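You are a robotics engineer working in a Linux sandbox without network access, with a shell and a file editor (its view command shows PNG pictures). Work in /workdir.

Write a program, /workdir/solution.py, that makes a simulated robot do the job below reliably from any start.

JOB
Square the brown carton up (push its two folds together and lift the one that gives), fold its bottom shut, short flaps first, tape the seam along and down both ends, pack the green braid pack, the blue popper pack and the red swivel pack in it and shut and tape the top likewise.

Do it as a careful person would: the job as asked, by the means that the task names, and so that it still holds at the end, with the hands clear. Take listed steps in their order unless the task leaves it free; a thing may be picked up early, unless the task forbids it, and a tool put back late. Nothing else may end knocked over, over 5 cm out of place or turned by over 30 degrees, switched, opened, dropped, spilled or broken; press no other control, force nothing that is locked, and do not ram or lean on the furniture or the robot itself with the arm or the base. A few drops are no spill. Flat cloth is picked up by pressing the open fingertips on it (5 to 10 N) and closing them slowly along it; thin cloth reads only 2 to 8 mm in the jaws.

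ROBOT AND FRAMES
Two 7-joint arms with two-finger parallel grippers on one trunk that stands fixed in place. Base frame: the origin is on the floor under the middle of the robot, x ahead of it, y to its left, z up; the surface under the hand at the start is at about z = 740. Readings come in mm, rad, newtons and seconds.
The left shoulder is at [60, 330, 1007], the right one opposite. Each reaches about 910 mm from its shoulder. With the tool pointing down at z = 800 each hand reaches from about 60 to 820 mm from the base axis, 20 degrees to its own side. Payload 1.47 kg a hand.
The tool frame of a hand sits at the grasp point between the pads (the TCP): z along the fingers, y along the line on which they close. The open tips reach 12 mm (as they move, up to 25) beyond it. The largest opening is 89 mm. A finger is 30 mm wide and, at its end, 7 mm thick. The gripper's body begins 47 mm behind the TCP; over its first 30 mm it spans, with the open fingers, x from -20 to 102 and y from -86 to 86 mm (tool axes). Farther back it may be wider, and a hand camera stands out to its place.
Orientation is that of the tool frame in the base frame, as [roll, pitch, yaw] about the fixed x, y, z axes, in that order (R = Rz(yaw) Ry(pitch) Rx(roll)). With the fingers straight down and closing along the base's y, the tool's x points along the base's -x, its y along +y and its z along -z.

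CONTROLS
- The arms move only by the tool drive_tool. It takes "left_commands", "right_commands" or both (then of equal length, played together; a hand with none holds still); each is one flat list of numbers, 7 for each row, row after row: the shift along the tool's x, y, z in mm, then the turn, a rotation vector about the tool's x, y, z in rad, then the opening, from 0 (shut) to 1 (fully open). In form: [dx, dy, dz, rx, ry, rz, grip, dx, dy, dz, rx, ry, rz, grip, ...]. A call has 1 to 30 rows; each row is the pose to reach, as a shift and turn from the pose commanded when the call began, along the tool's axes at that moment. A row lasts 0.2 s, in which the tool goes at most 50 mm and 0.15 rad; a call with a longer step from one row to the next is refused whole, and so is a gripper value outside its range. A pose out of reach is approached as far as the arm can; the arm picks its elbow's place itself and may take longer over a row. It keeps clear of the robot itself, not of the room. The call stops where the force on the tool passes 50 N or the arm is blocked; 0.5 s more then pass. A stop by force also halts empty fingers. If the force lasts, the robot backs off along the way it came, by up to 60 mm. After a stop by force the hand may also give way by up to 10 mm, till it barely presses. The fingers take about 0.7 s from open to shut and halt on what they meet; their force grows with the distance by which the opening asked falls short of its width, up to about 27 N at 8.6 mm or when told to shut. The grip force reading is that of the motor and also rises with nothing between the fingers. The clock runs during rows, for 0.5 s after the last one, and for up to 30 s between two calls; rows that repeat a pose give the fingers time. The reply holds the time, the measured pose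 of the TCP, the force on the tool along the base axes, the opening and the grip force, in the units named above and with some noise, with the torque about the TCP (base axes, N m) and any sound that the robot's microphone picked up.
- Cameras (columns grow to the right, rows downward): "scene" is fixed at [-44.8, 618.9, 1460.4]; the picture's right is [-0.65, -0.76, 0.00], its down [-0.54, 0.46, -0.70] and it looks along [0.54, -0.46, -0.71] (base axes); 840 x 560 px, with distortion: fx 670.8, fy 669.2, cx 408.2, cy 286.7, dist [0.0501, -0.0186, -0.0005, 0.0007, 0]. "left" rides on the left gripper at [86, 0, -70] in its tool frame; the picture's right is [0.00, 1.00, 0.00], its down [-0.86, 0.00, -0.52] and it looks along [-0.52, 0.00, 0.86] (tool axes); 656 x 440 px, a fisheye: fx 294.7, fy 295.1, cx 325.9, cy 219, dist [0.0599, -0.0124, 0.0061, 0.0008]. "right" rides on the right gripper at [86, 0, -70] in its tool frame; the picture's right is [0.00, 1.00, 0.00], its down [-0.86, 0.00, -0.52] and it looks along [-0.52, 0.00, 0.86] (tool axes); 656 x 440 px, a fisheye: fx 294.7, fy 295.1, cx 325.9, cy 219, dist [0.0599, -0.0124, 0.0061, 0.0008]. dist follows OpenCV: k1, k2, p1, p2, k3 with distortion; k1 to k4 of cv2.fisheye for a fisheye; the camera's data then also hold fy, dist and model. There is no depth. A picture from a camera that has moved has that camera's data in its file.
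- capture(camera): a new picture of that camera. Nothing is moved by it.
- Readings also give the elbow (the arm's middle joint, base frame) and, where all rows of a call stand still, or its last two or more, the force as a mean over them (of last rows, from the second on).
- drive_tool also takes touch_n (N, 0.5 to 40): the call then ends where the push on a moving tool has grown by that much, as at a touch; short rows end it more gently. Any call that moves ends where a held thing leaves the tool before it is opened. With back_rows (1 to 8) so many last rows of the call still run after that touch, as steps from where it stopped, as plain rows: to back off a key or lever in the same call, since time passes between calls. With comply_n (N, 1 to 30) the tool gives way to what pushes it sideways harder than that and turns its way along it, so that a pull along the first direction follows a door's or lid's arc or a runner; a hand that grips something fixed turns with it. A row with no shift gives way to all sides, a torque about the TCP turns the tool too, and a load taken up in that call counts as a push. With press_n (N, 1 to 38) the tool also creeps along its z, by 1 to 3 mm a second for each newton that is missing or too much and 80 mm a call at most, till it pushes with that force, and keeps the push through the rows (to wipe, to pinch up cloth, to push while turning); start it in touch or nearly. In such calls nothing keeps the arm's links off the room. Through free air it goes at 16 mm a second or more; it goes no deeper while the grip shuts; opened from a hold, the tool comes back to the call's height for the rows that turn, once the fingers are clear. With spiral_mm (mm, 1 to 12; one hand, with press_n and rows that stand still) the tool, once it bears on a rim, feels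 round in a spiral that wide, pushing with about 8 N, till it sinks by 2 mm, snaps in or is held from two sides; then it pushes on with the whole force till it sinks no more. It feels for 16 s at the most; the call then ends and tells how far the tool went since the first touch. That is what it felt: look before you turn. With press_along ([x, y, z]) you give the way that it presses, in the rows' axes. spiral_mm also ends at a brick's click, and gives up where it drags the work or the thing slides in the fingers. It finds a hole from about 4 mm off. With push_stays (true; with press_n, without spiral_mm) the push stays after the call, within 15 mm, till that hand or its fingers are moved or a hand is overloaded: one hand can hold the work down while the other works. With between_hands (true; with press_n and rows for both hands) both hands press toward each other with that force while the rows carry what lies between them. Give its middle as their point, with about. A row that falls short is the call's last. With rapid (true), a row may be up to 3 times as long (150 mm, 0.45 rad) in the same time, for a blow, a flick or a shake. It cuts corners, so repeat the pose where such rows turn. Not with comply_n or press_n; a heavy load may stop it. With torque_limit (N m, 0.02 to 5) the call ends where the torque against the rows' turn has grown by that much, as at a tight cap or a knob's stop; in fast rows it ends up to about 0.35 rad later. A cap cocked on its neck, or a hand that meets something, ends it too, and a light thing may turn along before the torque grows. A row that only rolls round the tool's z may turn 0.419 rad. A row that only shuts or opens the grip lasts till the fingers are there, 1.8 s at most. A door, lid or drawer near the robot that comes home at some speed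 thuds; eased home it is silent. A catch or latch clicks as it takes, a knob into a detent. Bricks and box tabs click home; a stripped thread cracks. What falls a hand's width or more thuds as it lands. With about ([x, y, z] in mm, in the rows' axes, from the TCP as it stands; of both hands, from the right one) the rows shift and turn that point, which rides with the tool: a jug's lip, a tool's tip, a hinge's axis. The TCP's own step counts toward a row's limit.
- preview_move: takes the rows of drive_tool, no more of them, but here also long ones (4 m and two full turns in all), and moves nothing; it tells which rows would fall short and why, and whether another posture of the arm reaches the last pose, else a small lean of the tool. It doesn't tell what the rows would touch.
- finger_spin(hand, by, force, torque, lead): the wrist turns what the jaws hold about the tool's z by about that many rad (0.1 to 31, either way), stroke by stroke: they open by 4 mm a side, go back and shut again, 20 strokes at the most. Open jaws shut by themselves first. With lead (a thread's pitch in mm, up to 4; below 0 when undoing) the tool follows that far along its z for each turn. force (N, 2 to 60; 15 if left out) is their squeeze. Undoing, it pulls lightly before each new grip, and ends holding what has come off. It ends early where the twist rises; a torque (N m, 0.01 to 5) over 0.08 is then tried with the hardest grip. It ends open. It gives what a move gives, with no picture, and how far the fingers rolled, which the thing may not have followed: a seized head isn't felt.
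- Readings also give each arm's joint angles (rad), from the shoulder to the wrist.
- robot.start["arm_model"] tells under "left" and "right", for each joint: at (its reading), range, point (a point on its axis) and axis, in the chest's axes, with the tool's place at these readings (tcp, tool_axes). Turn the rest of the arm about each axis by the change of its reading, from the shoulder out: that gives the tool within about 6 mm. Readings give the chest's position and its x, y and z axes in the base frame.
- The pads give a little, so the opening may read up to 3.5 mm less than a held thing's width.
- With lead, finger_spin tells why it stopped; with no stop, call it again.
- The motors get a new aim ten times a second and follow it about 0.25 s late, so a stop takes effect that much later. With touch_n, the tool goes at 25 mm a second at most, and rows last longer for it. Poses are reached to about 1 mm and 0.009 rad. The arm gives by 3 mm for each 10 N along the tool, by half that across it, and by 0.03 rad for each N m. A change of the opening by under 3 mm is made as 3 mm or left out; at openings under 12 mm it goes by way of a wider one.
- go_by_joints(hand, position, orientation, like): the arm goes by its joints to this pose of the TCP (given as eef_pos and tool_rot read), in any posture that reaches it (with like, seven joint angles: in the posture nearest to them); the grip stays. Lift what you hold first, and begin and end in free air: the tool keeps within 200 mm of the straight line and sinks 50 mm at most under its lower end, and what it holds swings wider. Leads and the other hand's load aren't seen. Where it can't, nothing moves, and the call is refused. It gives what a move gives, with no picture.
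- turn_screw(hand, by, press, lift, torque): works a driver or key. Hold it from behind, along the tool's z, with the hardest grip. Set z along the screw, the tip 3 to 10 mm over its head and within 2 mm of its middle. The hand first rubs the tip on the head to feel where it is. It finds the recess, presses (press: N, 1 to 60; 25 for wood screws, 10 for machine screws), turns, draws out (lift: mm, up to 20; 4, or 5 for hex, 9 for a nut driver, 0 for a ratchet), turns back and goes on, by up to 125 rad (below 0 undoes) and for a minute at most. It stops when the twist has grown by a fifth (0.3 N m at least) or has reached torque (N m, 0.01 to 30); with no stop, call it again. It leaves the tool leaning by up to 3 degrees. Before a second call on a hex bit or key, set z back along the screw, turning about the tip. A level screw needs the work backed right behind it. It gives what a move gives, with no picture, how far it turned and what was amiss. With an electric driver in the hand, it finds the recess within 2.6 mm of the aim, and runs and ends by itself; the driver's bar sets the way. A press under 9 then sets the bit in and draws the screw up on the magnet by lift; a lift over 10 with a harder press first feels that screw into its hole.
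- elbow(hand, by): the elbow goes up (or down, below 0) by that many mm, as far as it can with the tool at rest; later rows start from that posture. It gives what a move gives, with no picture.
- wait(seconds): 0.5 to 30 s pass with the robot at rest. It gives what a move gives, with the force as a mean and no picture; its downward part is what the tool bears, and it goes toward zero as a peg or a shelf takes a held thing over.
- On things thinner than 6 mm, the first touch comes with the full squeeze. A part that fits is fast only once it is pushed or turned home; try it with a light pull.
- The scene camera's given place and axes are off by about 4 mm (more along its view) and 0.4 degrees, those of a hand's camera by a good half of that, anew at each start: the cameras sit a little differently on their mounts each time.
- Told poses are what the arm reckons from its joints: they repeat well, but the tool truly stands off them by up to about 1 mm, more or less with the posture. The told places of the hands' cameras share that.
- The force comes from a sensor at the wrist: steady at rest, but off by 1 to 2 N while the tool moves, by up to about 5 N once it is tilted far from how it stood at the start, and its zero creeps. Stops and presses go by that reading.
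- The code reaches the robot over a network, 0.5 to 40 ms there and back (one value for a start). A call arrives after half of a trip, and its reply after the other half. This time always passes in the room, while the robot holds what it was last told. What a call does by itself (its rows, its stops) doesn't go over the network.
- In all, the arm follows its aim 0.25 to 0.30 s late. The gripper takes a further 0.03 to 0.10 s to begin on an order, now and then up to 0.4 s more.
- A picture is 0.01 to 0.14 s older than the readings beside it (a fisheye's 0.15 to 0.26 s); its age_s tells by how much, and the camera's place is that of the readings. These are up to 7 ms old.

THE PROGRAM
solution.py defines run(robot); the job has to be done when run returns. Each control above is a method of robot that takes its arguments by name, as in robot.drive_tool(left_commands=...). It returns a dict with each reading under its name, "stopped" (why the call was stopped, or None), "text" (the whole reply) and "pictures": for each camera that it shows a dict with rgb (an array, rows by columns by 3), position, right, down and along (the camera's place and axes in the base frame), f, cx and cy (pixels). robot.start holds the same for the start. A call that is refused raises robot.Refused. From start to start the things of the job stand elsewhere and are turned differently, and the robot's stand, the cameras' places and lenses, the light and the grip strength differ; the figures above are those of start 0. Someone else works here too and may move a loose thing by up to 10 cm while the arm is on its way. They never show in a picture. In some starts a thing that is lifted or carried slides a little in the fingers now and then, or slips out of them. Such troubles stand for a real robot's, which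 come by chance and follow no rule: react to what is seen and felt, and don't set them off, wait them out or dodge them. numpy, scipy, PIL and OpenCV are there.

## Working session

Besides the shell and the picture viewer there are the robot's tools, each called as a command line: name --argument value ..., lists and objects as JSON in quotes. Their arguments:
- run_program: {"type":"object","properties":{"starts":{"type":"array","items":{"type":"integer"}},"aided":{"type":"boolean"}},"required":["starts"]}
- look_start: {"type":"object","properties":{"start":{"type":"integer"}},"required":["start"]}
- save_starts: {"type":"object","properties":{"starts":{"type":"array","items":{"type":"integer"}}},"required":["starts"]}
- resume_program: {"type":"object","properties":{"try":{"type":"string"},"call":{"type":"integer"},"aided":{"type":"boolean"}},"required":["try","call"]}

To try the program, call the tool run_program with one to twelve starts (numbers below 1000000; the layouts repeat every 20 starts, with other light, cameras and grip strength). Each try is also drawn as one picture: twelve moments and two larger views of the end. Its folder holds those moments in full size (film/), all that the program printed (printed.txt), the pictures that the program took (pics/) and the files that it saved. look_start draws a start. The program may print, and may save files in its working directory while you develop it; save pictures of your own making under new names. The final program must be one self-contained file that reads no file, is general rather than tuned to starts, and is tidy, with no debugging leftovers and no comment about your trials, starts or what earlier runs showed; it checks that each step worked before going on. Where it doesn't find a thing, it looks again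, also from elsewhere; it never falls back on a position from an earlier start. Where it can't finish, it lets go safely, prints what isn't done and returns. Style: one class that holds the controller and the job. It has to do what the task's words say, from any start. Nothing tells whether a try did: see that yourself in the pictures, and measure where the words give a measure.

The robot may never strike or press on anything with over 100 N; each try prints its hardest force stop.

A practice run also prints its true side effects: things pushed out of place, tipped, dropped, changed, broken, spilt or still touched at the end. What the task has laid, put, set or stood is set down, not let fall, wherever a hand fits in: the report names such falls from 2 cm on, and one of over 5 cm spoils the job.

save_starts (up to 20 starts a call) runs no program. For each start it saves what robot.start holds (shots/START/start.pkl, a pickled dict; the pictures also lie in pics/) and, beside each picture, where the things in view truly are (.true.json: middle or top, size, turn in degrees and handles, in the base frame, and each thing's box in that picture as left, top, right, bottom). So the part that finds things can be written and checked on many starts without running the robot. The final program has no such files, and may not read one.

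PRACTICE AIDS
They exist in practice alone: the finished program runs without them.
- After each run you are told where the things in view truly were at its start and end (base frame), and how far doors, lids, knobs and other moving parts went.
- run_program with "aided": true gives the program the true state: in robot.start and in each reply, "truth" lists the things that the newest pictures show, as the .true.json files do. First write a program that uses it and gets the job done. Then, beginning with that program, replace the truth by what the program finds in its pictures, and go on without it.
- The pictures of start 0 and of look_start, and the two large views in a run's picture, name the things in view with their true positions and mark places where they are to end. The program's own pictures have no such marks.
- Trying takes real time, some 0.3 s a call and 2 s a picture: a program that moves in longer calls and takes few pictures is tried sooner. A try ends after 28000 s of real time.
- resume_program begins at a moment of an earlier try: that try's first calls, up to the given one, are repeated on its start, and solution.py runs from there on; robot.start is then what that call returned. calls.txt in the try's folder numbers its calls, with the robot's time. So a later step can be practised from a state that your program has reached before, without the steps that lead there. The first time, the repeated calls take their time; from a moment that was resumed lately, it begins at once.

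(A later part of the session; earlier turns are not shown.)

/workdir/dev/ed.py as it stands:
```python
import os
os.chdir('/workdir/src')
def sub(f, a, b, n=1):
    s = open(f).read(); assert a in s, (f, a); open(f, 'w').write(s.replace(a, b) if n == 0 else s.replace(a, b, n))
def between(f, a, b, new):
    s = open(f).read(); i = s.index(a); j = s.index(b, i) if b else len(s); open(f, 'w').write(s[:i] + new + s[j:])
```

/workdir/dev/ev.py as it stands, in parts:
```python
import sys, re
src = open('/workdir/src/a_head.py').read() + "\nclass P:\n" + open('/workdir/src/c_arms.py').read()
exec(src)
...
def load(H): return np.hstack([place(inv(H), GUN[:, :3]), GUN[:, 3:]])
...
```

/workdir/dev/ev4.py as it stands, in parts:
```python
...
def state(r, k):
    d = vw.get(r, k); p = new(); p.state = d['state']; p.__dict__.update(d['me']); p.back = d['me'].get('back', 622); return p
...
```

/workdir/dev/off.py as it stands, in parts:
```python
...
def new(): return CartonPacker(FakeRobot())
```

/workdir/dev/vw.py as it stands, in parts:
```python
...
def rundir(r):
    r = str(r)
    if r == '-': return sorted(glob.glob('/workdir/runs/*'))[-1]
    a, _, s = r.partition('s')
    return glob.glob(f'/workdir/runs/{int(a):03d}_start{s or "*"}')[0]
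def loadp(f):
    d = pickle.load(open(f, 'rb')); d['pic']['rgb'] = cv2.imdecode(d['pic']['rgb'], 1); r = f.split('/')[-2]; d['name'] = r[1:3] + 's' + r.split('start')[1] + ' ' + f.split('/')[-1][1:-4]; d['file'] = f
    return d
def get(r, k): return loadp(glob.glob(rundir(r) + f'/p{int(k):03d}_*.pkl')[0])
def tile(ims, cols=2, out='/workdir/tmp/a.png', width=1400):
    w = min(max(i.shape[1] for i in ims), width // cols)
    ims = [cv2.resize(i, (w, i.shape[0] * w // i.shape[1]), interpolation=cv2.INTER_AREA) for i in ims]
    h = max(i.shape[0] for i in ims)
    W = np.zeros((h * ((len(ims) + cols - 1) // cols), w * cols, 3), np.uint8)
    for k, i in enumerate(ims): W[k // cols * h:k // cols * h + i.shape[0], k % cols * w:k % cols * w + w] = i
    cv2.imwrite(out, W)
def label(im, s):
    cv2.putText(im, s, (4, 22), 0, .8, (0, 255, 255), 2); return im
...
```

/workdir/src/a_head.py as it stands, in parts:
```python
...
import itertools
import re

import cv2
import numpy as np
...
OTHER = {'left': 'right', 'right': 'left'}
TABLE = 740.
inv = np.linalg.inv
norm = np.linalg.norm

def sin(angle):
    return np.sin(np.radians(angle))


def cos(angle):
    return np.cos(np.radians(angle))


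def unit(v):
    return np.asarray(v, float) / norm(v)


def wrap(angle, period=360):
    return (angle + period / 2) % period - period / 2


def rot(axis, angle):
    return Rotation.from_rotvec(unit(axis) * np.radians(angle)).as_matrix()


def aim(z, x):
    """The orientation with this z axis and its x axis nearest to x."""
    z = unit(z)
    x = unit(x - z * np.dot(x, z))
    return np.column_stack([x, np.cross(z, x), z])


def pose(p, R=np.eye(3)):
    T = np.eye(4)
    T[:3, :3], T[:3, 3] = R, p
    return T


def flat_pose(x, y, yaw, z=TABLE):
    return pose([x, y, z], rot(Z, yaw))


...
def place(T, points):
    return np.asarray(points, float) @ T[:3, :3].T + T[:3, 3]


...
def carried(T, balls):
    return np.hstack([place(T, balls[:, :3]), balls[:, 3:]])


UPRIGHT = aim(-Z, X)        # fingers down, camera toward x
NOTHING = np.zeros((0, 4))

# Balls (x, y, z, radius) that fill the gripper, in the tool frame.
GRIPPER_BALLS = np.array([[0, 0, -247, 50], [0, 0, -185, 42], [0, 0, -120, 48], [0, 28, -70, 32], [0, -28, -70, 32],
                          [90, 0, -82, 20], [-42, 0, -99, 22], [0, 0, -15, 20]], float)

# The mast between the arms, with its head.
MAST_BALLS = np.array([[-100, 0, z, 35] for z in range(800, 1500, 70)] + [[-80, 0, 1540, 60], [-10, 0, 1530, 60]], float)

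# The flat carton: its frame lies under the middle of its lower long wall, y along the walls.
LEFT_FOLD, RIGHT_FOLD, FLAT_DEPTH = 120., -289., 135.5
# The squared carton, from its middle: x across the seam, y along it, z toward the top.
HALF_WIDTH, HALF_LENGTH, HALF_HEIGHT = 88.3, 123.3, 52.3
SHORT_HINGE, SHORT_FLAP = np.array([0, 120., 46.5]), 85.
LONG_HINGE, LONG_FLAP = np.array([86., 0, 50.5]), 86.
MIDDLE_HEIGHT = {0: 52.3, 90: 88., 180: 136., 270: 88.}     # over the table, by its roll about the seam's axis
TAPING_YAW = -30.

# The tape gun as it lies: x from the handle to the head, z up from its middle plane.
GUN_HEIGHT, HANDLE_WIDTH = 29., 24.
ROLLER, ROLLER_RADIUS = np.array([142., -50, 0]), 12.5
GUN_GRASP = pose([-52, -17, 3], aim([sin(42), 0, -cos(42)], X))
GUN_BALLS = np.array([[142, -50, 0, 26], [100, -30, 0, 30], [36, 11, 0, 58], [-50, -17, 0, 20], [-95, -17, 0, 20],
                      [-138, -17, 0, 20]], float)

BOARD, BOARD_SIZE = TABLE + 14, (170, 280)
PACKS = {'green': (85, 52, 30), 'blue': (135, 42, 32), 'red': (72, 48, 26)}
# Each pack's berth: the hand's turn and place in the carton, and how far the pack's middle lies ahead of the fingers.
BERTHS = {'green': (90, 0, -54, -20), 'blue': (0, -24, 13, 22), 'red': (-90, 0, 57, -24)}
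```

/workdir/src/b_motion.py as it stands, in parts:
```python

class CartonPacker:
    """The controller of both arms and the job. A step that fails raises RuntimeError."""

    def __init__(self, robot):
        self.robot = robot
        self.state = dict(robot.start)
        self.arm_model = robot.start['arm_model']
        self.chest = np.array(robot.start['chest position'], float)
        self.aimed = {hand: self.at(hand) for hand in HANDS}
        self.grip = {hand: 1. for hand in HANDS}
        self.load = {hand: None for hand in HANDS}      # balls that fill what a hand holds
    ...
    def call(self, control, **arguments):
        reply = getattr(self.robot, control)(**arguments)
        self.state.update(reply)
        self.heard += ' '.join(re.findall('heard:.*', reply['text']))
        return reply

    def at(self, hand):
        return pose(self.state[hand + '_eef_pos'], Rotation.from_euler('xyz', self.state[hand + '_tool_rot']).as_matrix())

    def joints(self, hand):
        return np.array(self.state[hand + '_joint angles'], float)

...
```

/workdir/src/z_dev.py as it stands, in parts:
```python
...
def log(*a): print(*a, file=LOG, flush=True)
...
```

```bash
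cd /workdir/dev; python3 - <<'E'
import vw
for r,k in (('32',7),):
    d=vw.get(r,k)
    for t in d['truth']:
        if 'carton' in t['name']: print('  ',{a:b for a,b in t.items() if a not in('box',)})
E
```

```text
   {'name': 'brown carton', 'centre': [534.0, 110.0, 792.0], 'size': [240.0, 101.0, 4.0], 'yaw': -92.0, 'tilt': 90, 'foot_top_z': [742.0, 843.0]}
   {'name': 'brown carton inside', 'top': [447.0, 112.0, 748.0], 'size': [228.0, 158.0], 'yaw': -92.0}
   {'name': 'brown carton right top flap', 'centre': [444.0, -10.0, 882.0], 'handles': [[444.0, -10.0, 917.0]], 'moves': 'turns', 'axis': [-1.0, 0.03, 0.0], 'pivot': [444.0, -10.0, 839.0], 'now': -0.0, 'shut_open': [90.0, 0.0]}
   {'name': 'brown carton left top flap', 'centre': [450.0, 234.0, 882.0], 'handles': [[450.0, 234.0, 917.0]], 'moves': 'turns', 'axis': [1.0, -0.03, 0.0], 'pivot': [450.0, 234.0, 839.0], 'now': -0.0, 'shut_open': [90.0, 0.0]}
   {'name': 'brown carton back top flap', 'centre': [361.0, 114.0, 886.0], 'handles': [[362.0, 114.0, 921.0]], 'moves': 'turns', 'axis': [0.03, 1.0, 0.0], 'pivot': [360.0, 114.0, 843.0], 'now': 1.1, 'shut_open': [90.0, 0.0]}
   {'name': 'brown carton right wall', 'centre': [444.0, -10.0, 792.0], 'moves': 'turns', 'axis': [0.0, 0.0, -1.0], 'pivot': [529.0, -10.0, 792.0], 'now': 89.9, 'shut_open': [90.0, 0.0]}
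   {'name': 'brown carton left wall', 'centre': [450.0, 234.0, 792.0], 'moves': 'turns', 'axis': [0.0, 0.0, -1.0], 'pivot': [365.0, 234.0, 792.0], 'now': 89.9, 'shut_open': [90.0, 0.0]}
   {'name': 'brown carton front top flap', 'centre': [535.0, 110.0, 886.0], 'handles': [[536.0, 110.0, 921.0]], 'moves': 'turns', 'axis': [-0.03, -1.0, 0.0], 'pivot': [534.0, 110.0, 843.0], 'now': -1.5, 'shut_open': [90.0, 0.0]}
   {'name': 'brown carton back wall', 'centre': [360.0, 114.0, 792.0], 'moves': 'turns', 'axis': [0.0, 0.0, -1.0], 'pivot': [359.0, -6.0, 792.0], 'now': 90.1, 'shut_open': [90.0, 0.0]}
   {'name': 'brown carton right bottom flap', 'centre': [445.0, 33.0, 746.0], 'handles': [[473.0, 67.0, 745.0]], 'moves': 'turns', 'axis': [1.0, -0.03, 0.0], 'pivot': [444.0, -10.0, 746.0], 'now': 89.9, 'shut_open': [90.0, 0.0]}
   {'name': 'brown carton left bottom flap', 'centre': [449.0, 191.0, 746.0], 'handles': [[421.0, 157.0, 745.0]], 'moves': 'turns', 'axis': [-1.0, 0.03, 0.0], 'pivot': [450.0, 234.0, 746.0], 'now': 89.9, 'shut_open': [90.0, 0.0]}
   {'name': 'brown carton back bottom flap', 'centre': [404.0, 113.0, 742.0], 'handles': [[437.0, 73.0, 742.0]], 'moves': 'turns', 'axis': [-0.03, -1.0, 0.0], 'pivot': [360.0, 114.0, 742.0], 'now': 90.2, 'shut_open': [90.0, 0.0]}
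```

```bash
cd /workdir/dev; cat off.py ev4.py | head -40; python3 - <<'E'
import vw, tools, numpy as np, cv2
ims=[]
d=vw.get('33s0',26); ims.append(d['pic']['rgb'][...,::-1]); 
for r,k in (('33s0',25),('33s0',27),('33s0',32),('33s0',46),('33s0',47)):
    ims.append(vw.get(r,k)['pic']['rgb'][...,::-1])
vw.tile(ims,3)
print([t for t in d['truth'] if 'gun' in t['name']])
E
```

```text
import sys, glob, pickle, numpy as np
exec(''.join(open(p).read() for p in sorted(glob.glob('/workdir/src/[a-g]_*.py'))))
class FakeRobot:
    start = pickle.load(open('/workdir/shots/17/start.pkl', 'rb'))
    class Refused(Exception): pass
def new(): return CartonPacker(FakeRobot())
from off import *
import vw
def state(r, k):
    d = vw.get(r, k); p = new(); p.state = d['state']; p.__dict__.update(d['me']); p.back = d['me'].get('back', 622); return p
deg = lambda q: np.degrees(q).round().astype(int).tolist()
if __name__ == '__main__':
  p = state(22, 24)
  print(deg(p.joints('left')), deg(p.joints('right')))
  grasp = p.gun @ GUN_GRASP; p.gun_grasp = GUN_GRASP
  way = [shift(130 * Z, grasp), grasp, shift(260 * Z, grasp), p.gun_ready()]
  around = p.balls('right', p.joints('right')[None])[0]
  costs, passed = p.postures('left', way, around); here = p.joints('left')[None]; T = passed[:, 0]
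  hz = np.max([p.hazard('left', here + t * (T - here), around) for t in np.linspace(.05, .95, 16)], 0)
  for k in np.argsort(costs + hz + .05 * np.abs(T - here).sum(1))[:8]:
    print(round(costs[k], 2), round(hz[k], 2), deg(T[k]), p.forward('left', here + np.linspace(0, 1, 5)[:, None] * (T[k] - here))[0].round().tolist())
  print(p.arm_model['left']['range'])
[{'name': 'red tape gun', 'centre': [497.0, 600.0, 769.0], 'size': [307.0, 125.0, 58.0], 'yaw': 16.0, 'tilt': 0, 'foot_top_z': [740.0, 798.0], 'handles': [[412.0, 558.0, 769.0]]}]
```

View /workdir/tmp/a.png

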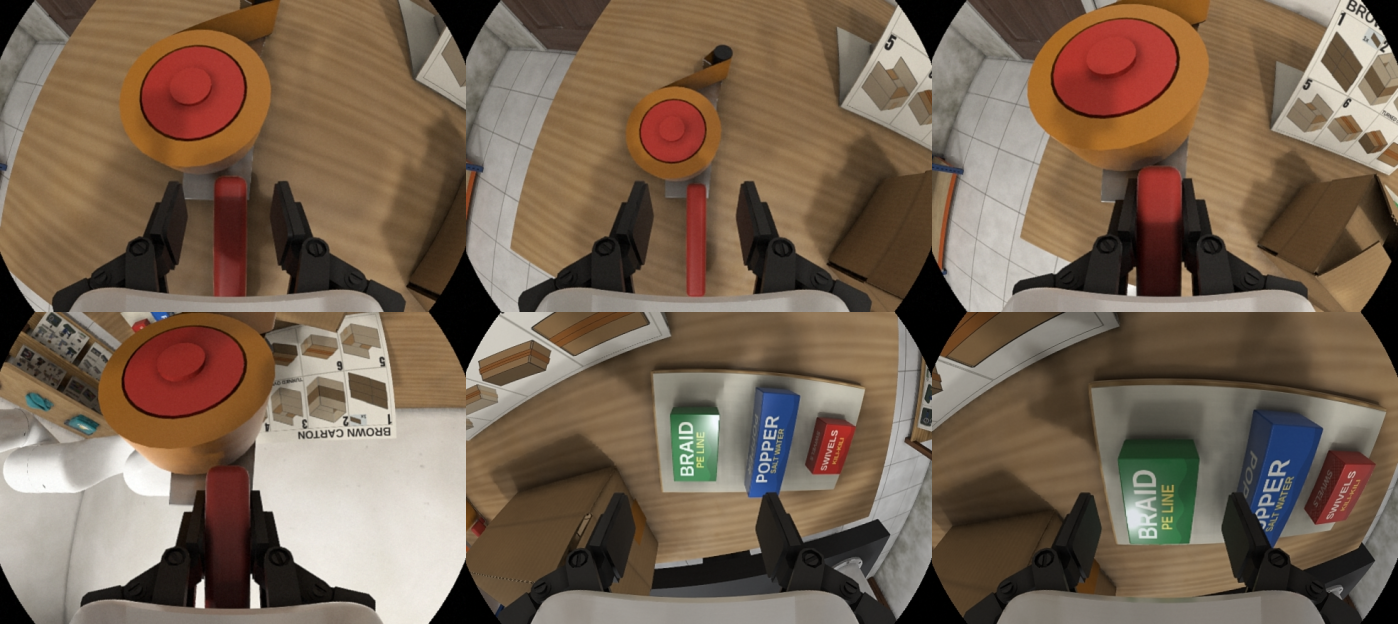

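```bash
cd /workdir/dev; python3 - <<'E'
from ed import *
between('a_head.py', "UPRIGHT = aim(-Z, X)", "\n\nclass CartonPacker", '''UPRIGHT = aim(-Z, X)        # fingers down, camera toward x
NOTHING = np.zeros((0, 4))

# Balls (x, y, z, radius) that fill the gripper, in the tool frame.
GRIPPER_BALLS = np.array([[0, 0, -247, 50], [0, 0, -185, 42], [0, 0, -120, 48], [0, 28, -70, 32], [0, -28, -70, 32],
                          [90, 0, -82, 20], [-42, 0, -99, 22], [0, 0, -15, 20]], float)

# The mast between the arms, with its head.
MAST_BALLS = np.array([[-100, 0, z, 35] for z in range(800, 1500, 70)] + [[-80, 0, 1540, 60], [-10, 0, 1530, 60]], float)

# The flat carton: its frame lies under the middle of its lower long wall, y along the walls.
LEFT_FOLD, RIGHT_FOLD, FLAT_DEPTH = 120., -289., 135.5
# The squared carton, from its middle: x across the seam, y along it, z toward the top.
HALF_WIDTH, HALF_LENGTH, HALF_HEIGHT = 88.3, 123.3, 52.3
SHORT_HINGE, SHORT_FLAP = np.array([0, 120., 46.5]), 85.
LONG_HINGE, LONG_FLAP = np.array([86., 0, 50.5]), 86.
MIDDLE_HEIGHT = {0: 52.3, 90: 88., 180: 136., 270: 88.}     # over the table, by its roll about the seam's axis
TAPING_YAW = -30.

# The tape gun as it lies: x from the handle to the head, z up from its middle plane.
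GUN_HEIGHT, HANDLE_WIDTH = 29., 24.
ROLLER, ROLLER_RADIUS = np.array([142., -50, 0]), 12.5
GUN_GRASP = pose([-52, -17, 3], aim([sin(42), 0, -cos(42)], X))
GUN_BALLS = np.array([[142, -50, 0, 26], [100, -30, 0, 30], [36, 11, 0, 58], [-50, -17, 0, 20], [-95, -17, 0, 20],
                      [-138, -17, 0, 20]], float)

BOARD, BOARD_SIZE = TABLE + 14, (170, 280, 14)
PACKS = {'green': (85, 52, 30), 'blue': (135, 42, 32), 'red': (72, 48, 26)}
# Each pack's berth: the hand's turn and place in the carton, and how far the pack's middle lies ahead of the fingers.
BERTHS = {'green': (90, 0, -54, -20), 'blue': (0, -24, 13, 22), 'red': (-90, 0, 57, -24)}


# A shape is a list of edges (two ends each) and a list of the rectangles (a corner and two sides) that may hide them.

def block(size, at=(0, 0, 0)):
    """A block that stands on a point."""
    sides, corner = np.diag(size), np.subtract(at, [size[0] / 2, size[1] / 2, 0])
    edges, faces = [], []
    for k in range(3):
        a, b, c = np.roll(sides, k, 0)
        edges += [[corner + i * b + j * c, corner + a + i * b + j * c] for i in (0, 1) for j in (0, 1)]
        faces += [[corner + i * a, b, c] for i in (0, 1)]
    return edges, faces


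def circle(x, y, z, radius, count=24):
    points = [[x + radius * cos(a), y + radius * sin(a), z] for a in np.linspace(0, 360, count + 1)]
    return list(zip(points, points[1:]))


def gun_shape():
    edges, faces = block((118, 24, 30), (-94, -17, -15))
    return edges + circle(36, 11, 24, 55) + circle(36, 11, 24, 38) + circle(142, -50, 25, 12, 6), faces + [[[-5, -30, 24], 82 * X, 82 * Y]]


def carton_shape(roll, wall, flaps):
    """The carton over the point of the table under its middle, by the angles of its walls and flaps."""
    across, along = 3.5 + 85 * sin(wall), np.array([0, 121.5 + 2 * sin(wall), 0])
    front = np.array([across, 85 * cos(wall), 0])
    walls = ((-front - along, front - along), (front + along, along - front), (along - front, -front - along), (front - along, front + along))
    edges, faces = [], []
    for k, (a, b) in enumerate(walls):
        run, height = unit(b - a), (SHORT_HINGE if k < 2 else LONG_HINGE)[2] * Z
        edges.append([a - 47 * Z, a + 47 * Z])
        faces.append([a - height, b - a, 2 * height])
        for end, angles in flaps.items():
            c, d = a + end * height + 3 * run, b + end * height - 3 * run
            lift = end * Z * 2 * sin(angles[k])
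            c, d, flap = c + lift, d + lift, 85.5 * (end * Z * cos(angles[k]) + np.cross(Z, run) * sin(angles[k]))
            edges += [[c, c + flap], [d, d + flap], [c + flap, d + flap]] + [[c, d]] * int(angles[k] > 25)
            faces.append([c, d - c, flap])
    R, middle = rot(Y, roll), (across if roll % 180 else MIDDLE_HEIGHT[roll]) * Z
    return np.array(edges) @ R.T + middle, np.array(faces) @ R.T + [middle, 0 * Z, 0 * Z]
''')
open('d_vision.py', 'w').write('''
    # ------------------------------------------------------------------ seeing

    def picture(self, hand):
        return self.call('capture', camera=hand)['pictures'][hand]

    def look(self, hand, target):
        """A picture from a hand at rest, with its edges and the part that the robot hides in front of a target."""
        time.sleep(.4)
        view = dict(self.picture(hand))
        view['axes'] = np.array([view['right'], view['down'], view['along']], float)
        view['position'] = np.array(view['position'], float)
        view['range'] = norm(target - view['position'])
        half = self.state[hand + '_opening'] / 2
        own = [[0, side * (half + out), z, radius] for side in (-1, 1) for out, z, radius in ((5, 9, 17), (9, -12, 21), (17, -38, 25))]
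        own += [[0, y, -75, 41] for y in (-50, -25, 0, 25, 50)]
        other = self.balls(OTHER[hand], self.joints(OTHER[hand])[None], self.load[OTHER[hand]])[0]
        balls = np.vstack([carried(self.at(hand), np.array(own)), other[norm(other[:, :3] - view['position'], axis=1) < view['range']]])
        rays = self.rays(view)
        view['clear'] = rays @ view['axes'][2] > cos(61)
        for centre, radius in zip(balls[:, :3] - view['position'], balls[:, 3]):
            view['clear'] &= rays @ centre < np.sqrt(max(centre @ centre - radius ** 2, 0))
        view['edges'] = {0: self.edge_maps(view)}
        return view

    @staticmethod
    def bent(view, angle):
        """How far from the picture's middle, in focal lengths, the fisheye shows what lies at an angle (rad) to its axis."""
        k, square = view['dist'], angle * angle
        return angle * (1 + square * (k[0] + square * (k[1] + square * (k[2] + square * k[3]))))

    def rays(self, view):
        rows, columns = np.indices(view['rgb'].shape[:2])
        u, v = (columns - view['cx']) / view['f'], (rows - view['cy']) / view['fy']
        radius, angles = np.hypot(u, v) + 1e-9, np.linspace(0, 1.5, 300)
        angle = np.interp(radius, self.bent(view, angles), angles)
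        return np.dstack([u / radius * np.sin(angle), v / radius * np.sin(angle), np.cos(angle)]) @ view['axes']

    def pixels(self, view, x, y, z):
        """The columns and rows of points given along the camera's axes."""
        radius = np.sqrt(x * x + y * y) + 1e-6
        scale = self.bent(view, np.minimum(np.arctan2(radius, z), 1.5)) / radius
        return view['cx'] + view['f'] * scale * x, view['cy'] + view['fy'] * scale * y

    def sample(self, view, image, points):
        """An image's values at a grid of points of the room."""
        u, v = self.pixels(view, *np.moveaxis((points - view['position']) @ view['axes'].T, -1, 0))
        return cv2.remap(image.astype(np.float32), u.astype(np.float32), v.astype(np.float32), cv2.INTER_LINEAR)

    @staticmethod
    def edge_maps(view):
        """For eight directions, how clearly an edge of brightness or colour runs through each pixel."""
        red, green, blue = np.moveaxis(np.log(view['rgb'].astype(np.float32) + 15), 2, 0)
        image = cv2.GaussianBlur(np.dstack([(red + green + blue) / 3, red - blue, 2 * (red - green)]), None, .7)
        slopes, maps = [cv2.Sobel(image, -1, 1 - k, k) for k in (0, 1)], []
        rows, columns = np.mgrid[-7:8, -7:8]
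        for angle in np.arange(8) * 22.5:
            c, s = float(cos(angle)), float(sin(angle))
            streak = np.exp(-((c * columns + s * rows) / 5) ** 2 - ((c * rows - s * columns) / .7) ** 2)
            maps.append(norm(cv2.filter2D(c * slopes[1] - s * slopes[0], -1, streak / streak.sum()), axis=2))
        maps = np.dstack(maps)
        return maps / (maps + np.float32(KNEE * np.median(maps[view['clear']])))

    @staticmethod
    def blurred_edges(view, blur):
        """The edge maps, widened by a blur in mm, less their surroundings."""
        if blur not in view['edges']:
            sigma, maps = max(.5, blur * view['f'] / view['range']), view['edges'][0]
            maps = cv2.GaussianBlur(maps, None, sigma) - cv2.GaussianBlur(maps, None, 4 + 2 * sigma)
            view['edges'][blur] = np.pad(maps * view['clear'][..., None], ((1, 1), (1, 1), (0, 0)))
        return view['edges'][blur]

    @staticmethod
    def marks(view, shape, T, spacing):
        """Points on the edges of a shape that it doesn't hide from the camera: their places, directions and weights."""
        edges, faces = np.array(shape[0], float), np.array(shape[1], float)
        lengths = norm(edges[:, 1] - edges[:, 0], axis=1)
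        counts = np.ceil(lengths / spacing).astype(int)
        owner, share = np.repeat(np.arange(len(edges)), counts), np.concatenate([(np.arange(n) + .5) / n for n in counts])
        runs = (edges[:, 1] - edges[:, 0])[owner]
        points, camera = edges[owner, 0] + share[:, None] * runs, place(inv(T), view['position'])
        into = inv(np.stack([faces[:, 1], faces[:, 2], np.cross(faces[:, 1], faces[:, 2]) / norm(np.cross(faces[:, 1], faces[:, 2]), axis=1)[:, None]], 2))
        near, far = np.einsum('fij,fj->fi', into, camera - faces[:, 0]), np.einsum('fij,pfj->pfi', into, points[:, None] - faces[:, 0])
        behind = far[..., 2] * np.sign(near[:, 2]) < -1.5
        through = near[:, :2] + (far[..., :2] - near[:, :2]) * (near[:, 2] / np.where(behind, near[:, 2] - far[..., 2], 1))[..., None]
        seen = ~(behind & (np.abs(through - .5) < .5).all(2)).any(1)
        runs, sight = runs / lengths[owner, None], points - camera
        weights = (lengths / counts)[owner] * norm(np.cross(runs, sight), axis=1) / norm(sight, axis=1)
        return points[seen], runs[seen], weights[seen]

    def match(self, view, marks, poses, blur):
        """For each pose, the length of the marked edges that the picture bears out, weighted by their clearness."""
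        points, runs, weights = marks
        R = (view['axes'] @ poses[:, :3, :3]).astype(np.float32)
        local = R @ points.T.astype(np.float32) + ((poses[:, :3, 3] - view['position']) @ view['axes'].T)[..., None].astype(np.float32)
        u, v = self.pixels(view, *local.transpose(1, 0, 2))
        ahead = self.pixels(view, *(local + R @ runs.T.astype(np.float32)).transpose(1, 0, 2))
        direction = np.rint(np.arctan2(ahead[1] - v, ahead[0] - u) * (8 / np.pi)).astype(int) % 8
        maps = self.blurred_edges(view, blur)
        return maps[np.clip(v + 1.5, 0, len(maps) - 1).astype(int), np.clip(u + 1.5, 0, maps.shape[1] - 1).astype(int), direction] @ weights

    def support(self, views, shape, T, blur=1):
        """How well the pictures bear out a shape at a pose, and the length of its edges that they could show."""
        marks = [self.marks(view, shape, T, 6) for view in views]
        shown = sum(self.sample(view, view['clear'], place(T, mark[0])[None])[0] @ mark[2] for view, mark in zip(views, marks))
        return sum(self.match(view, mark, T[None], blur)[0] for view, mark in zip(views, marks)), shown

    def fit(self, views, shape, start, spread, count=600, blurs=(3, 1.5, 1, 1)):
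        """The pose of a shape that suits the pictures best, within a spread (three shifts, three turns) of a start."""
        size = np.ptp(np.reshape(shape[0], (-1, 3)), axis=0).max()
        chance, spread = np.random.default_rng(0), np.array(spread, float)
        tries, best = chance.uniform(-1, 1, (count, 6)) * spread, start
        for stage, blur in enumerate(blurs):
            poses = np.tile(np.eye(4), (len(tries), 1, 1))
            poses[:, :3, :3], poses[:, :3, 3] = Rotation.from_rotvec(np.radians(tries[:, 3:])).as_matrix(), tries[:, :3]
            poses, scores = start @ poses, 0
            for view in views:
                marks = self.marks(view, shape, best, size / (9 if len(tries) > 2000 else 25))
                scores = scores + np.concatenate([self.match(view, marks, poses[k:k + 1000], blur) for k in range(0, len(poses), 1000)])
            order = np.argsort(-scores)[:max(3, 40 >> stage)]
            best, jitter = poses[order[0]], np.minimum(spread, blur * np.repeat([.8, 100 / size], 3))
            tries = tries[order[np.arange(600) % len(order)]] + chance.normal(0, 1, (600, 6)) * jitter * (np.arange(600) >= len(order))[:, None]
        return best
''')
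sub('a_head.py', "import re\n", "import re\nimport time\n")
sub('a_head.py', "TABLE = 740.\n", "TABLE = 740.\nKNEE = 3.\n")
E
cat > vis.py <<'E'
from off import *
import vw, cv2, os
time.sleep = lambda s: None
def groups(run):
    """consecutive pictures of one look"""
    ds = [vw.loadp(f) for f in sorted(glob.glob(vw.rundir(run) + '/p*.pkl'))]; out = []
    for d in ds:
        d['tag'] = d['name'].split('_', 2)[2]
        if out and out[-1][-1]['n'] + 1 == d['n'] and out[-1][-1]['tag'] == d['tag'] and len(out[-1]) == 1 and d['hand'] != out[-1][-1]['hand']: out[-1].append(d)
        else: out.append([d])
    return out
def packer(g):
    p = new(); p.state = g[-1]['state']; p.__dict__.update(pickle.loads(pickle.dumps(g[0]['me'])))
    pics = {d['hand']: d['pic'] for d in g}; p.picture = lambda hand: pics[hand]
    return p
def truths(g): return {t['name']: t for d in g for t in d['truth'] or []}
def true_box(g, roll, wall, flaps):
    t = truths(g); flaps = {e: f.copy() for e, f in flaps.items()}
    for n in ('left wall', 'right wall'):
        if 'brown carton ' + n in t: wall = t['brown carton ' + n]['now']
    for end, e in ((-1, 'bottom'), (1, 'top')):
        for k, s in enumerate(('right', 'left', 'back', 'front')):
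            if f'brown carton {s} {e} flap' in t: flaps[end][k] = t[f'brown carton {s} {e} flap']['now']
    if 'brown carton' in t: c = t['brown carton']; F = np.array(c['centre']); R = rot(Z, wrap(c['yaw'] + 90, 180)) @ rot(Y, roll)
    elif 'brown carton inside' in t: c = t['brown carton inside']; R = rot(Z, wrap(c['yaw'] + 90, 180)) @ rot(Y, roll); F = c['top'] - R @ [-86.7, 0, -44.3]
    else: return None, wall, flaps
    m = F + R @ [-1.7 - 85 * sin(wall), -85 * cos(wall), 0]
    return flat_pose(*m[:2], wrap(c['yaw'] + 90, 180)), wall, flaps
def draw(p, view, shape, T, col=(0, 255, 0), im=None, s=1, sp=5):
    if im is None:
        im = view['rgb'][..., ::-1].copy(); im[~view['clear']] = im[~view['clear']] // 2 + np.uint8([60, 0, 0])
        im = cv2.resize(im, None, fx=s, fy=s, interpolation=cv2.INTER_CUBIC)
    P = place(T, p.marks(view, shape, T, sp)[0]); u, v = p.pixels(view, *((P - view['position']) @ view['axes'].T).T)
    for a, b in zip(u, v): cv2.circle(im, (int(round((a + .5) * s - .5)), int(round((b + .5) * s - .5))), 1 if s > 1 else 0, col, -1)
    return im
E
python3 - <<'E'
from vis import *
G=groups('33s0'); ims=[]
for i in (1,2,6,18):
    g=G[i]; p=packer(g); T,w,f=true_box(g,p.roll,2 if p.box is None else 90,p.flaps)
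    d=g[0]; v=p.look(d['hand'],T[:3,3]+100*Z); ims.append(vw.label(draw(p,v,carton_shape(p.roll,w,f),T,s=2,sp=8),d['name'])[:700,200:1100])
vw.tile(ims,2,width=1600)
E
```

```text
Traceback (most recent call last):
  File "<stdin>", line 2, in <module>
  File "/workdir/dev/ed.py", line 6, in between
    s = open(f).read(); i = s.index(a); j = s.index(b, i) if b else len(s); open(f, 'w').write(s[:i] + new + s[j:])
                                            ~~~~~~~^^^^^^
ValueError: substring not found
Traceback (most recent call last):
  File "<stdin>", line 1, in <module>
  File "/workdir/dev/vis.py", line 3, in <module>
    time.sleep = lambda s: None
    ^^^^
NameError: name 'time' is not defined. Did you forget to import 'time'?
```

View /workdir/tmp/a.png

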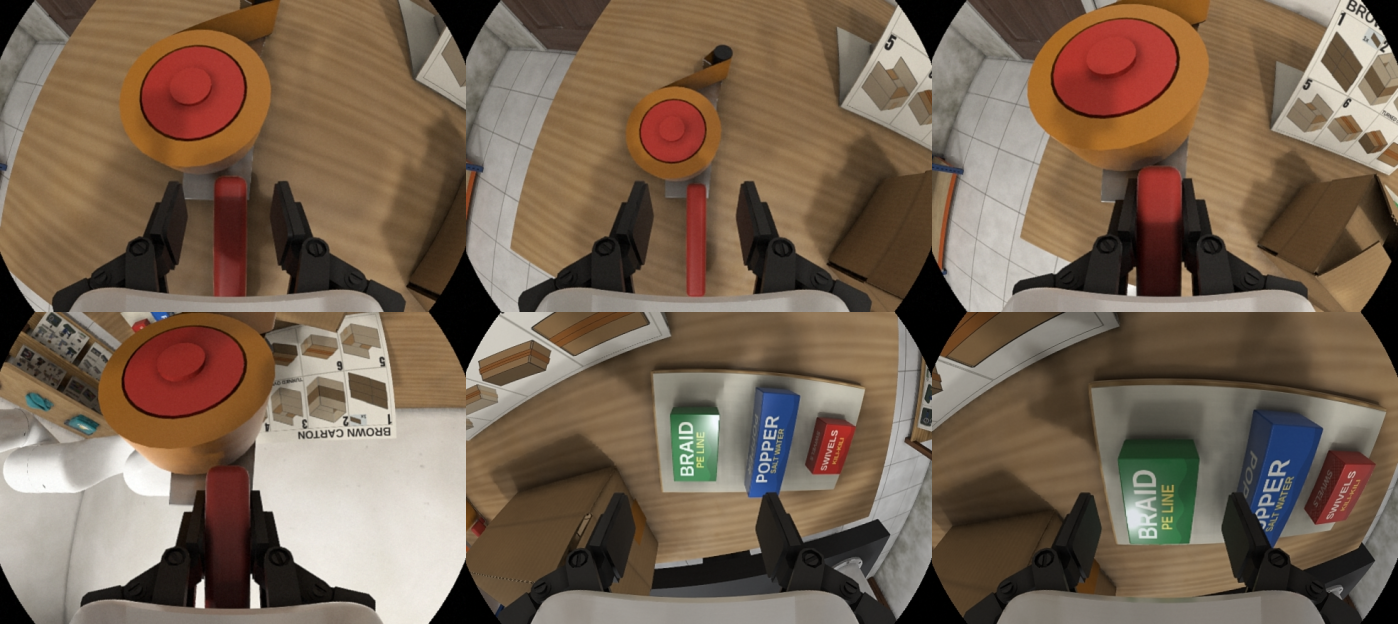

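```bash
ls -t /tmp/bash_jobs.$UID | head -3; ls /tmp/bash_jobs.$UID/$(ls -t /tmp/bash_jobs.$UID | sed -n 2p); tail -c 300 /workdir/src/a_head.py; head -c 100 /workdir/src/b_motion.py
```

```text
8b3ebeb3f576
8b3ebeb3f576
14, (170, 280)
PACKS = {'green': (85, 52, 30), 'blue': (135, 42, 32), 'red': (72, 48, 26)}
# Each pack's berth: the hand's turn and place in the carton, and how far the pack's middle lies ahead of the fingers.
BERTHS = {'green': (90, 0, -54, -20), 'blue': (0, -24, 13, 22), 'red': (-90, 0, 57, -24)}


class CartonPacker:
    """The controller of both arms and the job. A step that fails raises Runti
```

```bash
cd /workdir/src; cat >> a_head.py <<'E'


# A shape is a list of edges (two ends each) and a list of the rectangles (a corner and two sides) that may hide them.

def block(size, at=(0, 0, 0)):
    """A block that stands on a point."""
    sides, corner = np.diag(size), np.subtract(at, [size[0] / 2, size[1] / 2, 0])
    edges, faces = [], []
    for k in range(3):
        a, b, c = np.roll(sides, k, 0)
        edges += [[corner + i * b + j * c, corner + a + i * b + j * c] for i in (0, 1) for j in (0, 1)]
        faces += [[corner + i * a, b, c] for i in (0, 1)]
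    return edges, faces


def circle(x, y, z, radius, count=24):
    points = [[x + radius * cos(a), y + radius * sin(a), z] for a in np.linspace(0, 360, count + 1)]
    return list(zip(points, points[1:]))


def gun_shape():
    edges, faces = block((118, 24, 30), (-94, -17, -15))
    return edges + circle(36, 11, 24, 55) + circle(36, 11, 24, 38) + circle(142, -50, 25, 12, 6), faces + [[[-5, -30, 24], 82 * X, 82 * Y]]


def carton_shape(roll, wall, flaps):
    """The carton over the point of the table under its middle, by the angles of its walls and flaps."""
    across, along = 3.5 + 85 * sin(wall), np.array([0, 121.5 + 2 * sin(wall), 0])
    front = np.array([across, 85 * cos(wall), 0])
    walls = ((-front - along, front - along), (front + along, along - front), (along - front, -front - along), (front - along, front + along))
    edges, faces = [], []
    for k, (a, b) in enumerate(walls):
        run, height = unit(b - a), (SHORT_HINGE if k < 2 else LONG_HINGE)[2] * Z
        edges.append([a - 47 * Z, a + 47 * Z])
        faces.append([a - height, b - a, 2 * height])
        for end, angles in flaps.items():
            hinge = end * (height + 2 * sin(angles[k]) * Z)
            c, d = a + hinge + 3 * run, b + hinge - 3 * run
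            flap = 85.5 * (end * Z * cos(angles[k]) + np.cross(Z, run) * sin(angles[k]))
            edges += [[c, c + flap], [d, d + flap], [c + flap, d + flap]] + [[c, d]] * int(angles[k] > 25)
            faces.append([c, d - c, flap])
    R, middle = rot(Y, roll), (across if roll % 180 else MIDDLE_HEIGHT[roll]) * Z
    return np.array(edges) @ R.T + middle, np.array(faces) @ R.T + [middle, 0 * Z, 0 * Z]
E
cat > d_vision.py <<'E'

    # ------------------------------------------------------------------ seeing

    def picture(self, hand):
        return self.call('capture', camera=hand)['pictures'][hand]

    def look(self, hand, target):
        """A picture from a hand at rest, with its edges and the part that the robot hides in front of a target."""
        time.sleep(.4)
        view = dict(self.picture(hand))
        view['axes'] = np.array([view['right'], view['down'], view['along']], float)
        view['position'] = np.array(view['position'], float)
        view['range'] = norm(target - view['position'])
        half = self.state[hand + '_opening'] / 2
        own = [[0, side * (half + out), z, radius] for side in (-1, 1) for out, z, radius in ((5, 9, 17), (9, -12, 21), (17, -38, 25))]
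        own += [[0, y, -75, 41] for y in (-50, -25, 0, 25, 50)]
        other = self.balls(OTHER[hand], self.joints(OTHER[hand])[None], self.load[OTHER[hand]])[0]
        balls = np.vstack([carried(self.at(hand), np.array(own)), other[norm(other[:, :3] - view['position'], axis=1) < view['range']]])
        rays = self.rays(view)
        view['clear'] = rays @ view['axes'][2] > cos(61)
        for centre, radius in zip(balls[:, :3] - view['position'], balls[:, 3]):
            view['clear'] &= rays @ centre < np.sqrt(max(centre @ centre - radius ** 2, 0))
        view['edges'] = {0: self.edge_maps(view)}
        return view

    @staticmethod
    def bent(view, angle):
        """How far from the picture's middle, in focal lengths, the fisheye shows what lies at an angle (rad) to its axis."""
        k, square = view['dist'], angle * angle
        return angle * (1 + square * (k[0] + square * (k[1] + square * (k[2] + square * k[3]))))

    def rays(self, view):
        rows, columns = np.indices(view['rgb'].shape[:2])
        u, v = (columns - view['cx']) / view['f'], (rows - view['cy']) / view['fy']
        radius, angles = np.hypot(u, v) + 1e-9, np.linspace(0, 1.5, 300)
        angle = np.interp(radius, self.bent(view, angles), angles)
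        return np.dstack([u / radius * np.sin(angle), v / radius * np.sin(angle), np.cos(angle)]) @ view['axes']

    def pixels(self, view, x, y, z):
        """The columns and rows of points given along the camera's axes."""
        radius = np.sqrt(x * x + y * y) + 1e-6
        scale = self.bent(view, np.minimum(np.arctan2(radius, z), 1.5)) / radius
        return view['cx'] + view['f'] * scale * x, view['cy'] + view['fy'] * scale * y

    def sample(self, view, image, points):
        """An image's values at a grid of points of the room."""
        u, v = self.pixels(view, *np.moveaxis((points - view['position']) @ view['axes'].T, -1, 0))
        return cv2.remap(image.astype(np.float32), u.astype(np.float32), v.astype(np.float32), cv2.INTER_LINEAR)

    @staticmethod
    def edge_maps(view):
        """For eight directions, how clearly an edge of brightness or colour runs through each pixel."""
        red, green, blue = np.moveaxis(np.log(view['rgb'].astype(np.float32) + 15), 2, 0)
        image = cv2.GaussianBlur(np.dstack([(red + green + blue) / 3, red - blue, 2 * (red - green)]), None, .7)
        slopes, maps = [cv2.Sobel(image, -1, 1 - k, k) for k in (0, 1)], []
        rows, columns = np.mgrid[-7:8, -7:8]
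        for angle in np.arange(8) * 22.5:
            c, s = float(cos(angle)), float(sin(angle))
            streak = np.exp(-((c * columns + s * rows) / 5) ** 2 - ((c * rows - s * columns) / .7) ** 2)
            maps.append(norm(cv2.filter2D(c * slopes[1] - s * slopes[0], -1, streak / streak.sum()), axis=2))
        maps = np.dstack(maps)
        return maps / (maps + np.float32(KNEE * np.median(maps[view['clear']])))

    @staticmethod
    def blurred_edges(view, blur):
        """The edge maps, widened by a blur in mm, less their surroundings."""
        if blur not in view['edges']:
            sigma, maps = max(.5, blur * view['f'] / view['range']), view['edges'][0]
            maps = cv2.GaussianBlur(maps, None, sigma) - cv2.GaussianBlur(maps, None, 4 + 2 * sigma)
            view['edges'][blur] = np.pad(maps * view['clear'][..., None], ((1, 1), (1, 1), (0, 0)))
        return view['edges'][blur]

    @staticmethod
    def marks(view, shape, T, spacing):
        """Points on the edges of a shape that it doesn't hide from the camera: their places, directions and weights."""
        edges, faces = np.array(shape[0], float), np.array(shape[1], float)
        lengths = norm(edges[:, 1] - edges[:, 0], axis=1)
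        counts = np.ceil(lengths / spacing).astype(int)
        owner, share = np.repeat(np.arange(len(edges)), counts), np.concatenate([(np.arange(n) + .5) / n for n in counts])
        runs = (edges[:, 1] - edges[:, 0])[owner]
        points, camera = edges[owner, 0] + share[:, None] * runs, place(inv(T), view['position'])
        normals = np.cross(faces[:, 1], faces[:, 2])
        into = inv(np.stack([faces[:, 1], faces[:, 2], normals / norm(normals, axis=1, keepdims=True)], 2))
        near, far = np.einsum('fij,fj->fi', into, camera - faces[:, 0]), np.einsum('fij,pfj->pfi', into, points[:, None] - faces[:, 0])
        behind = far[..., 2] * np.sign(near[:, 2]) < -1.5
        through = near[:, :2] + (far[..., :2] - near[:, :2]) * (near[:, 2] / np.where(behind, near[:, 2] - far[..., 2], 1))[..., None]
        seen = ~(behind & (np.abs(through - .5) < .501).all(2)).any(1)
        runs, sight = runs / lengths[owner, None], points - camera
        weights = (lengths / counts)[owner] * norm(np.cross(runs, sight), axis=1) / norm(sight, axis=1)
        return points[seen], runs[seen], weights[seen]

    def match(self, view, marks, poses, blur):
        """For each pose, the length of the marked edges that the picture bears out, weighted by their clearness."""
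        points, runs, weights = marks
        R = (view['axes'] @ poses[:, :3, :3]).astype(np.float32)
        local = R @ points.T.astype(np.float32) + ((poses[:, :3, 3] - view['position']) @ view['axes'].T)[..., None].astype(np.float32)
        u, v = self.pixels(view, *local.transpose(1, 0, 2))
        ahead = self.pixels(view, *(local + R @ runs.T.astype(np.float32)).transpose(1, 0, 2))
        direction = np.rint(np.arctan2(ahead[1] - v, ahead[0] - u) * (8 / np.pi)).astype(int) % 8
        maps = self.blurred_edges(view, blur)
        return maps[np.clip(v + 1.5, 0, len(maps) - 1).astype(int), np.clip(u + 1.5, 0, maps.shape[1] - 1).astype(int), direction] @ weights

    def support(self, views, shape, T, blur=1):
        """How well the pictures bear out a shape at a pose, and the length of its edges that they could show."""
        marks = [self.marks(view, shape, T, 6) for view in views]
        shown = sum(self.sample(view, view['clear'], place(T, mark[0])[None])[0] @ mark[2] for view, mark in zip(views, marks))
        return sum(self.match(view, mark, T[None], blur)[0] for view, mark in zip(views, marks)), shown

    def fit(self, views, shape, start, spread, count=600, blurs=(3, 1.5, 1, 1)):
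        """The pose of a shape that suits the pictures best, within a spread (three shifts, three turns) of a start."""
        size = np.ptp(np.reshape(shape[0], (-1, 3)), axis=0).max()
        chance, spread = np.random.default_rng(0), np.array(spread, float)
        tries, best = chance.uniform(-1, 1, (count, 6)) * spread, start
        for stage, blur in enumerate(blurs):
            poses = np.tile(np.eye(4), (len(tries), 1, 1))
            poses[:, :3, :3], poses[:, :3, 3] = Rotation.from_rotvec(np.radians(tries[:, 3:])).as_matrix(), tries[:, :3]
            poses, scores = start @ poses, 0
            for view in views:
                marks = self.marks(view, shape, best, size / (9 if len(tries) > 2000 else 25))
                scores = scores + np.concatenate([self.match(view, marks, poses[k:k + 1000], blur) for k in range(0, len(poses), 1000)])
            order = np.argsort(-scores)[:max(3, 40 >> stage)]
            best, jitter = poses[order[0]], np.minimum(spread, blur * np.repeat([.8, 100 / size], 3))
            tries = tries[order[np.arange(600) % len(order)]] + chance.normal(0, 1, (600, 6)) * jitter * (np.arange(600) >= len(order))[:, None]
        return best
E
cd ../dev; python3 - <<'E'
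from ed import *
sub('a_head.py', "import re\n", "import re\nimport time\n")
sub('a_head.py', "TABLE = 740.\n", "TABLE = 740.\nKNEE = 3.\n")
sub('a_head.py', "(170, 280)", "(170, 280, 14)")
E
python3 - <<'E'
from vis import *
G=groups('33s0'); ims=[]
for i in (1,2,6,18):
    g=G[i]; p=packer(g); T,w,f=true_box(g,p.roll,2 if p.box is None else 90,p.flaps)
    d=g[0]; v=p.look(d['hand'],T[:3,3]+100*Z); ims.append(vw.label(draw(p,v,carton_shape(p.roll,w,f),T,s=2,sp=8)[:700,200:1100].copy(),d['name']))
vw.tile(ims,2,width=1600)
E
```

```text
(no output)
```

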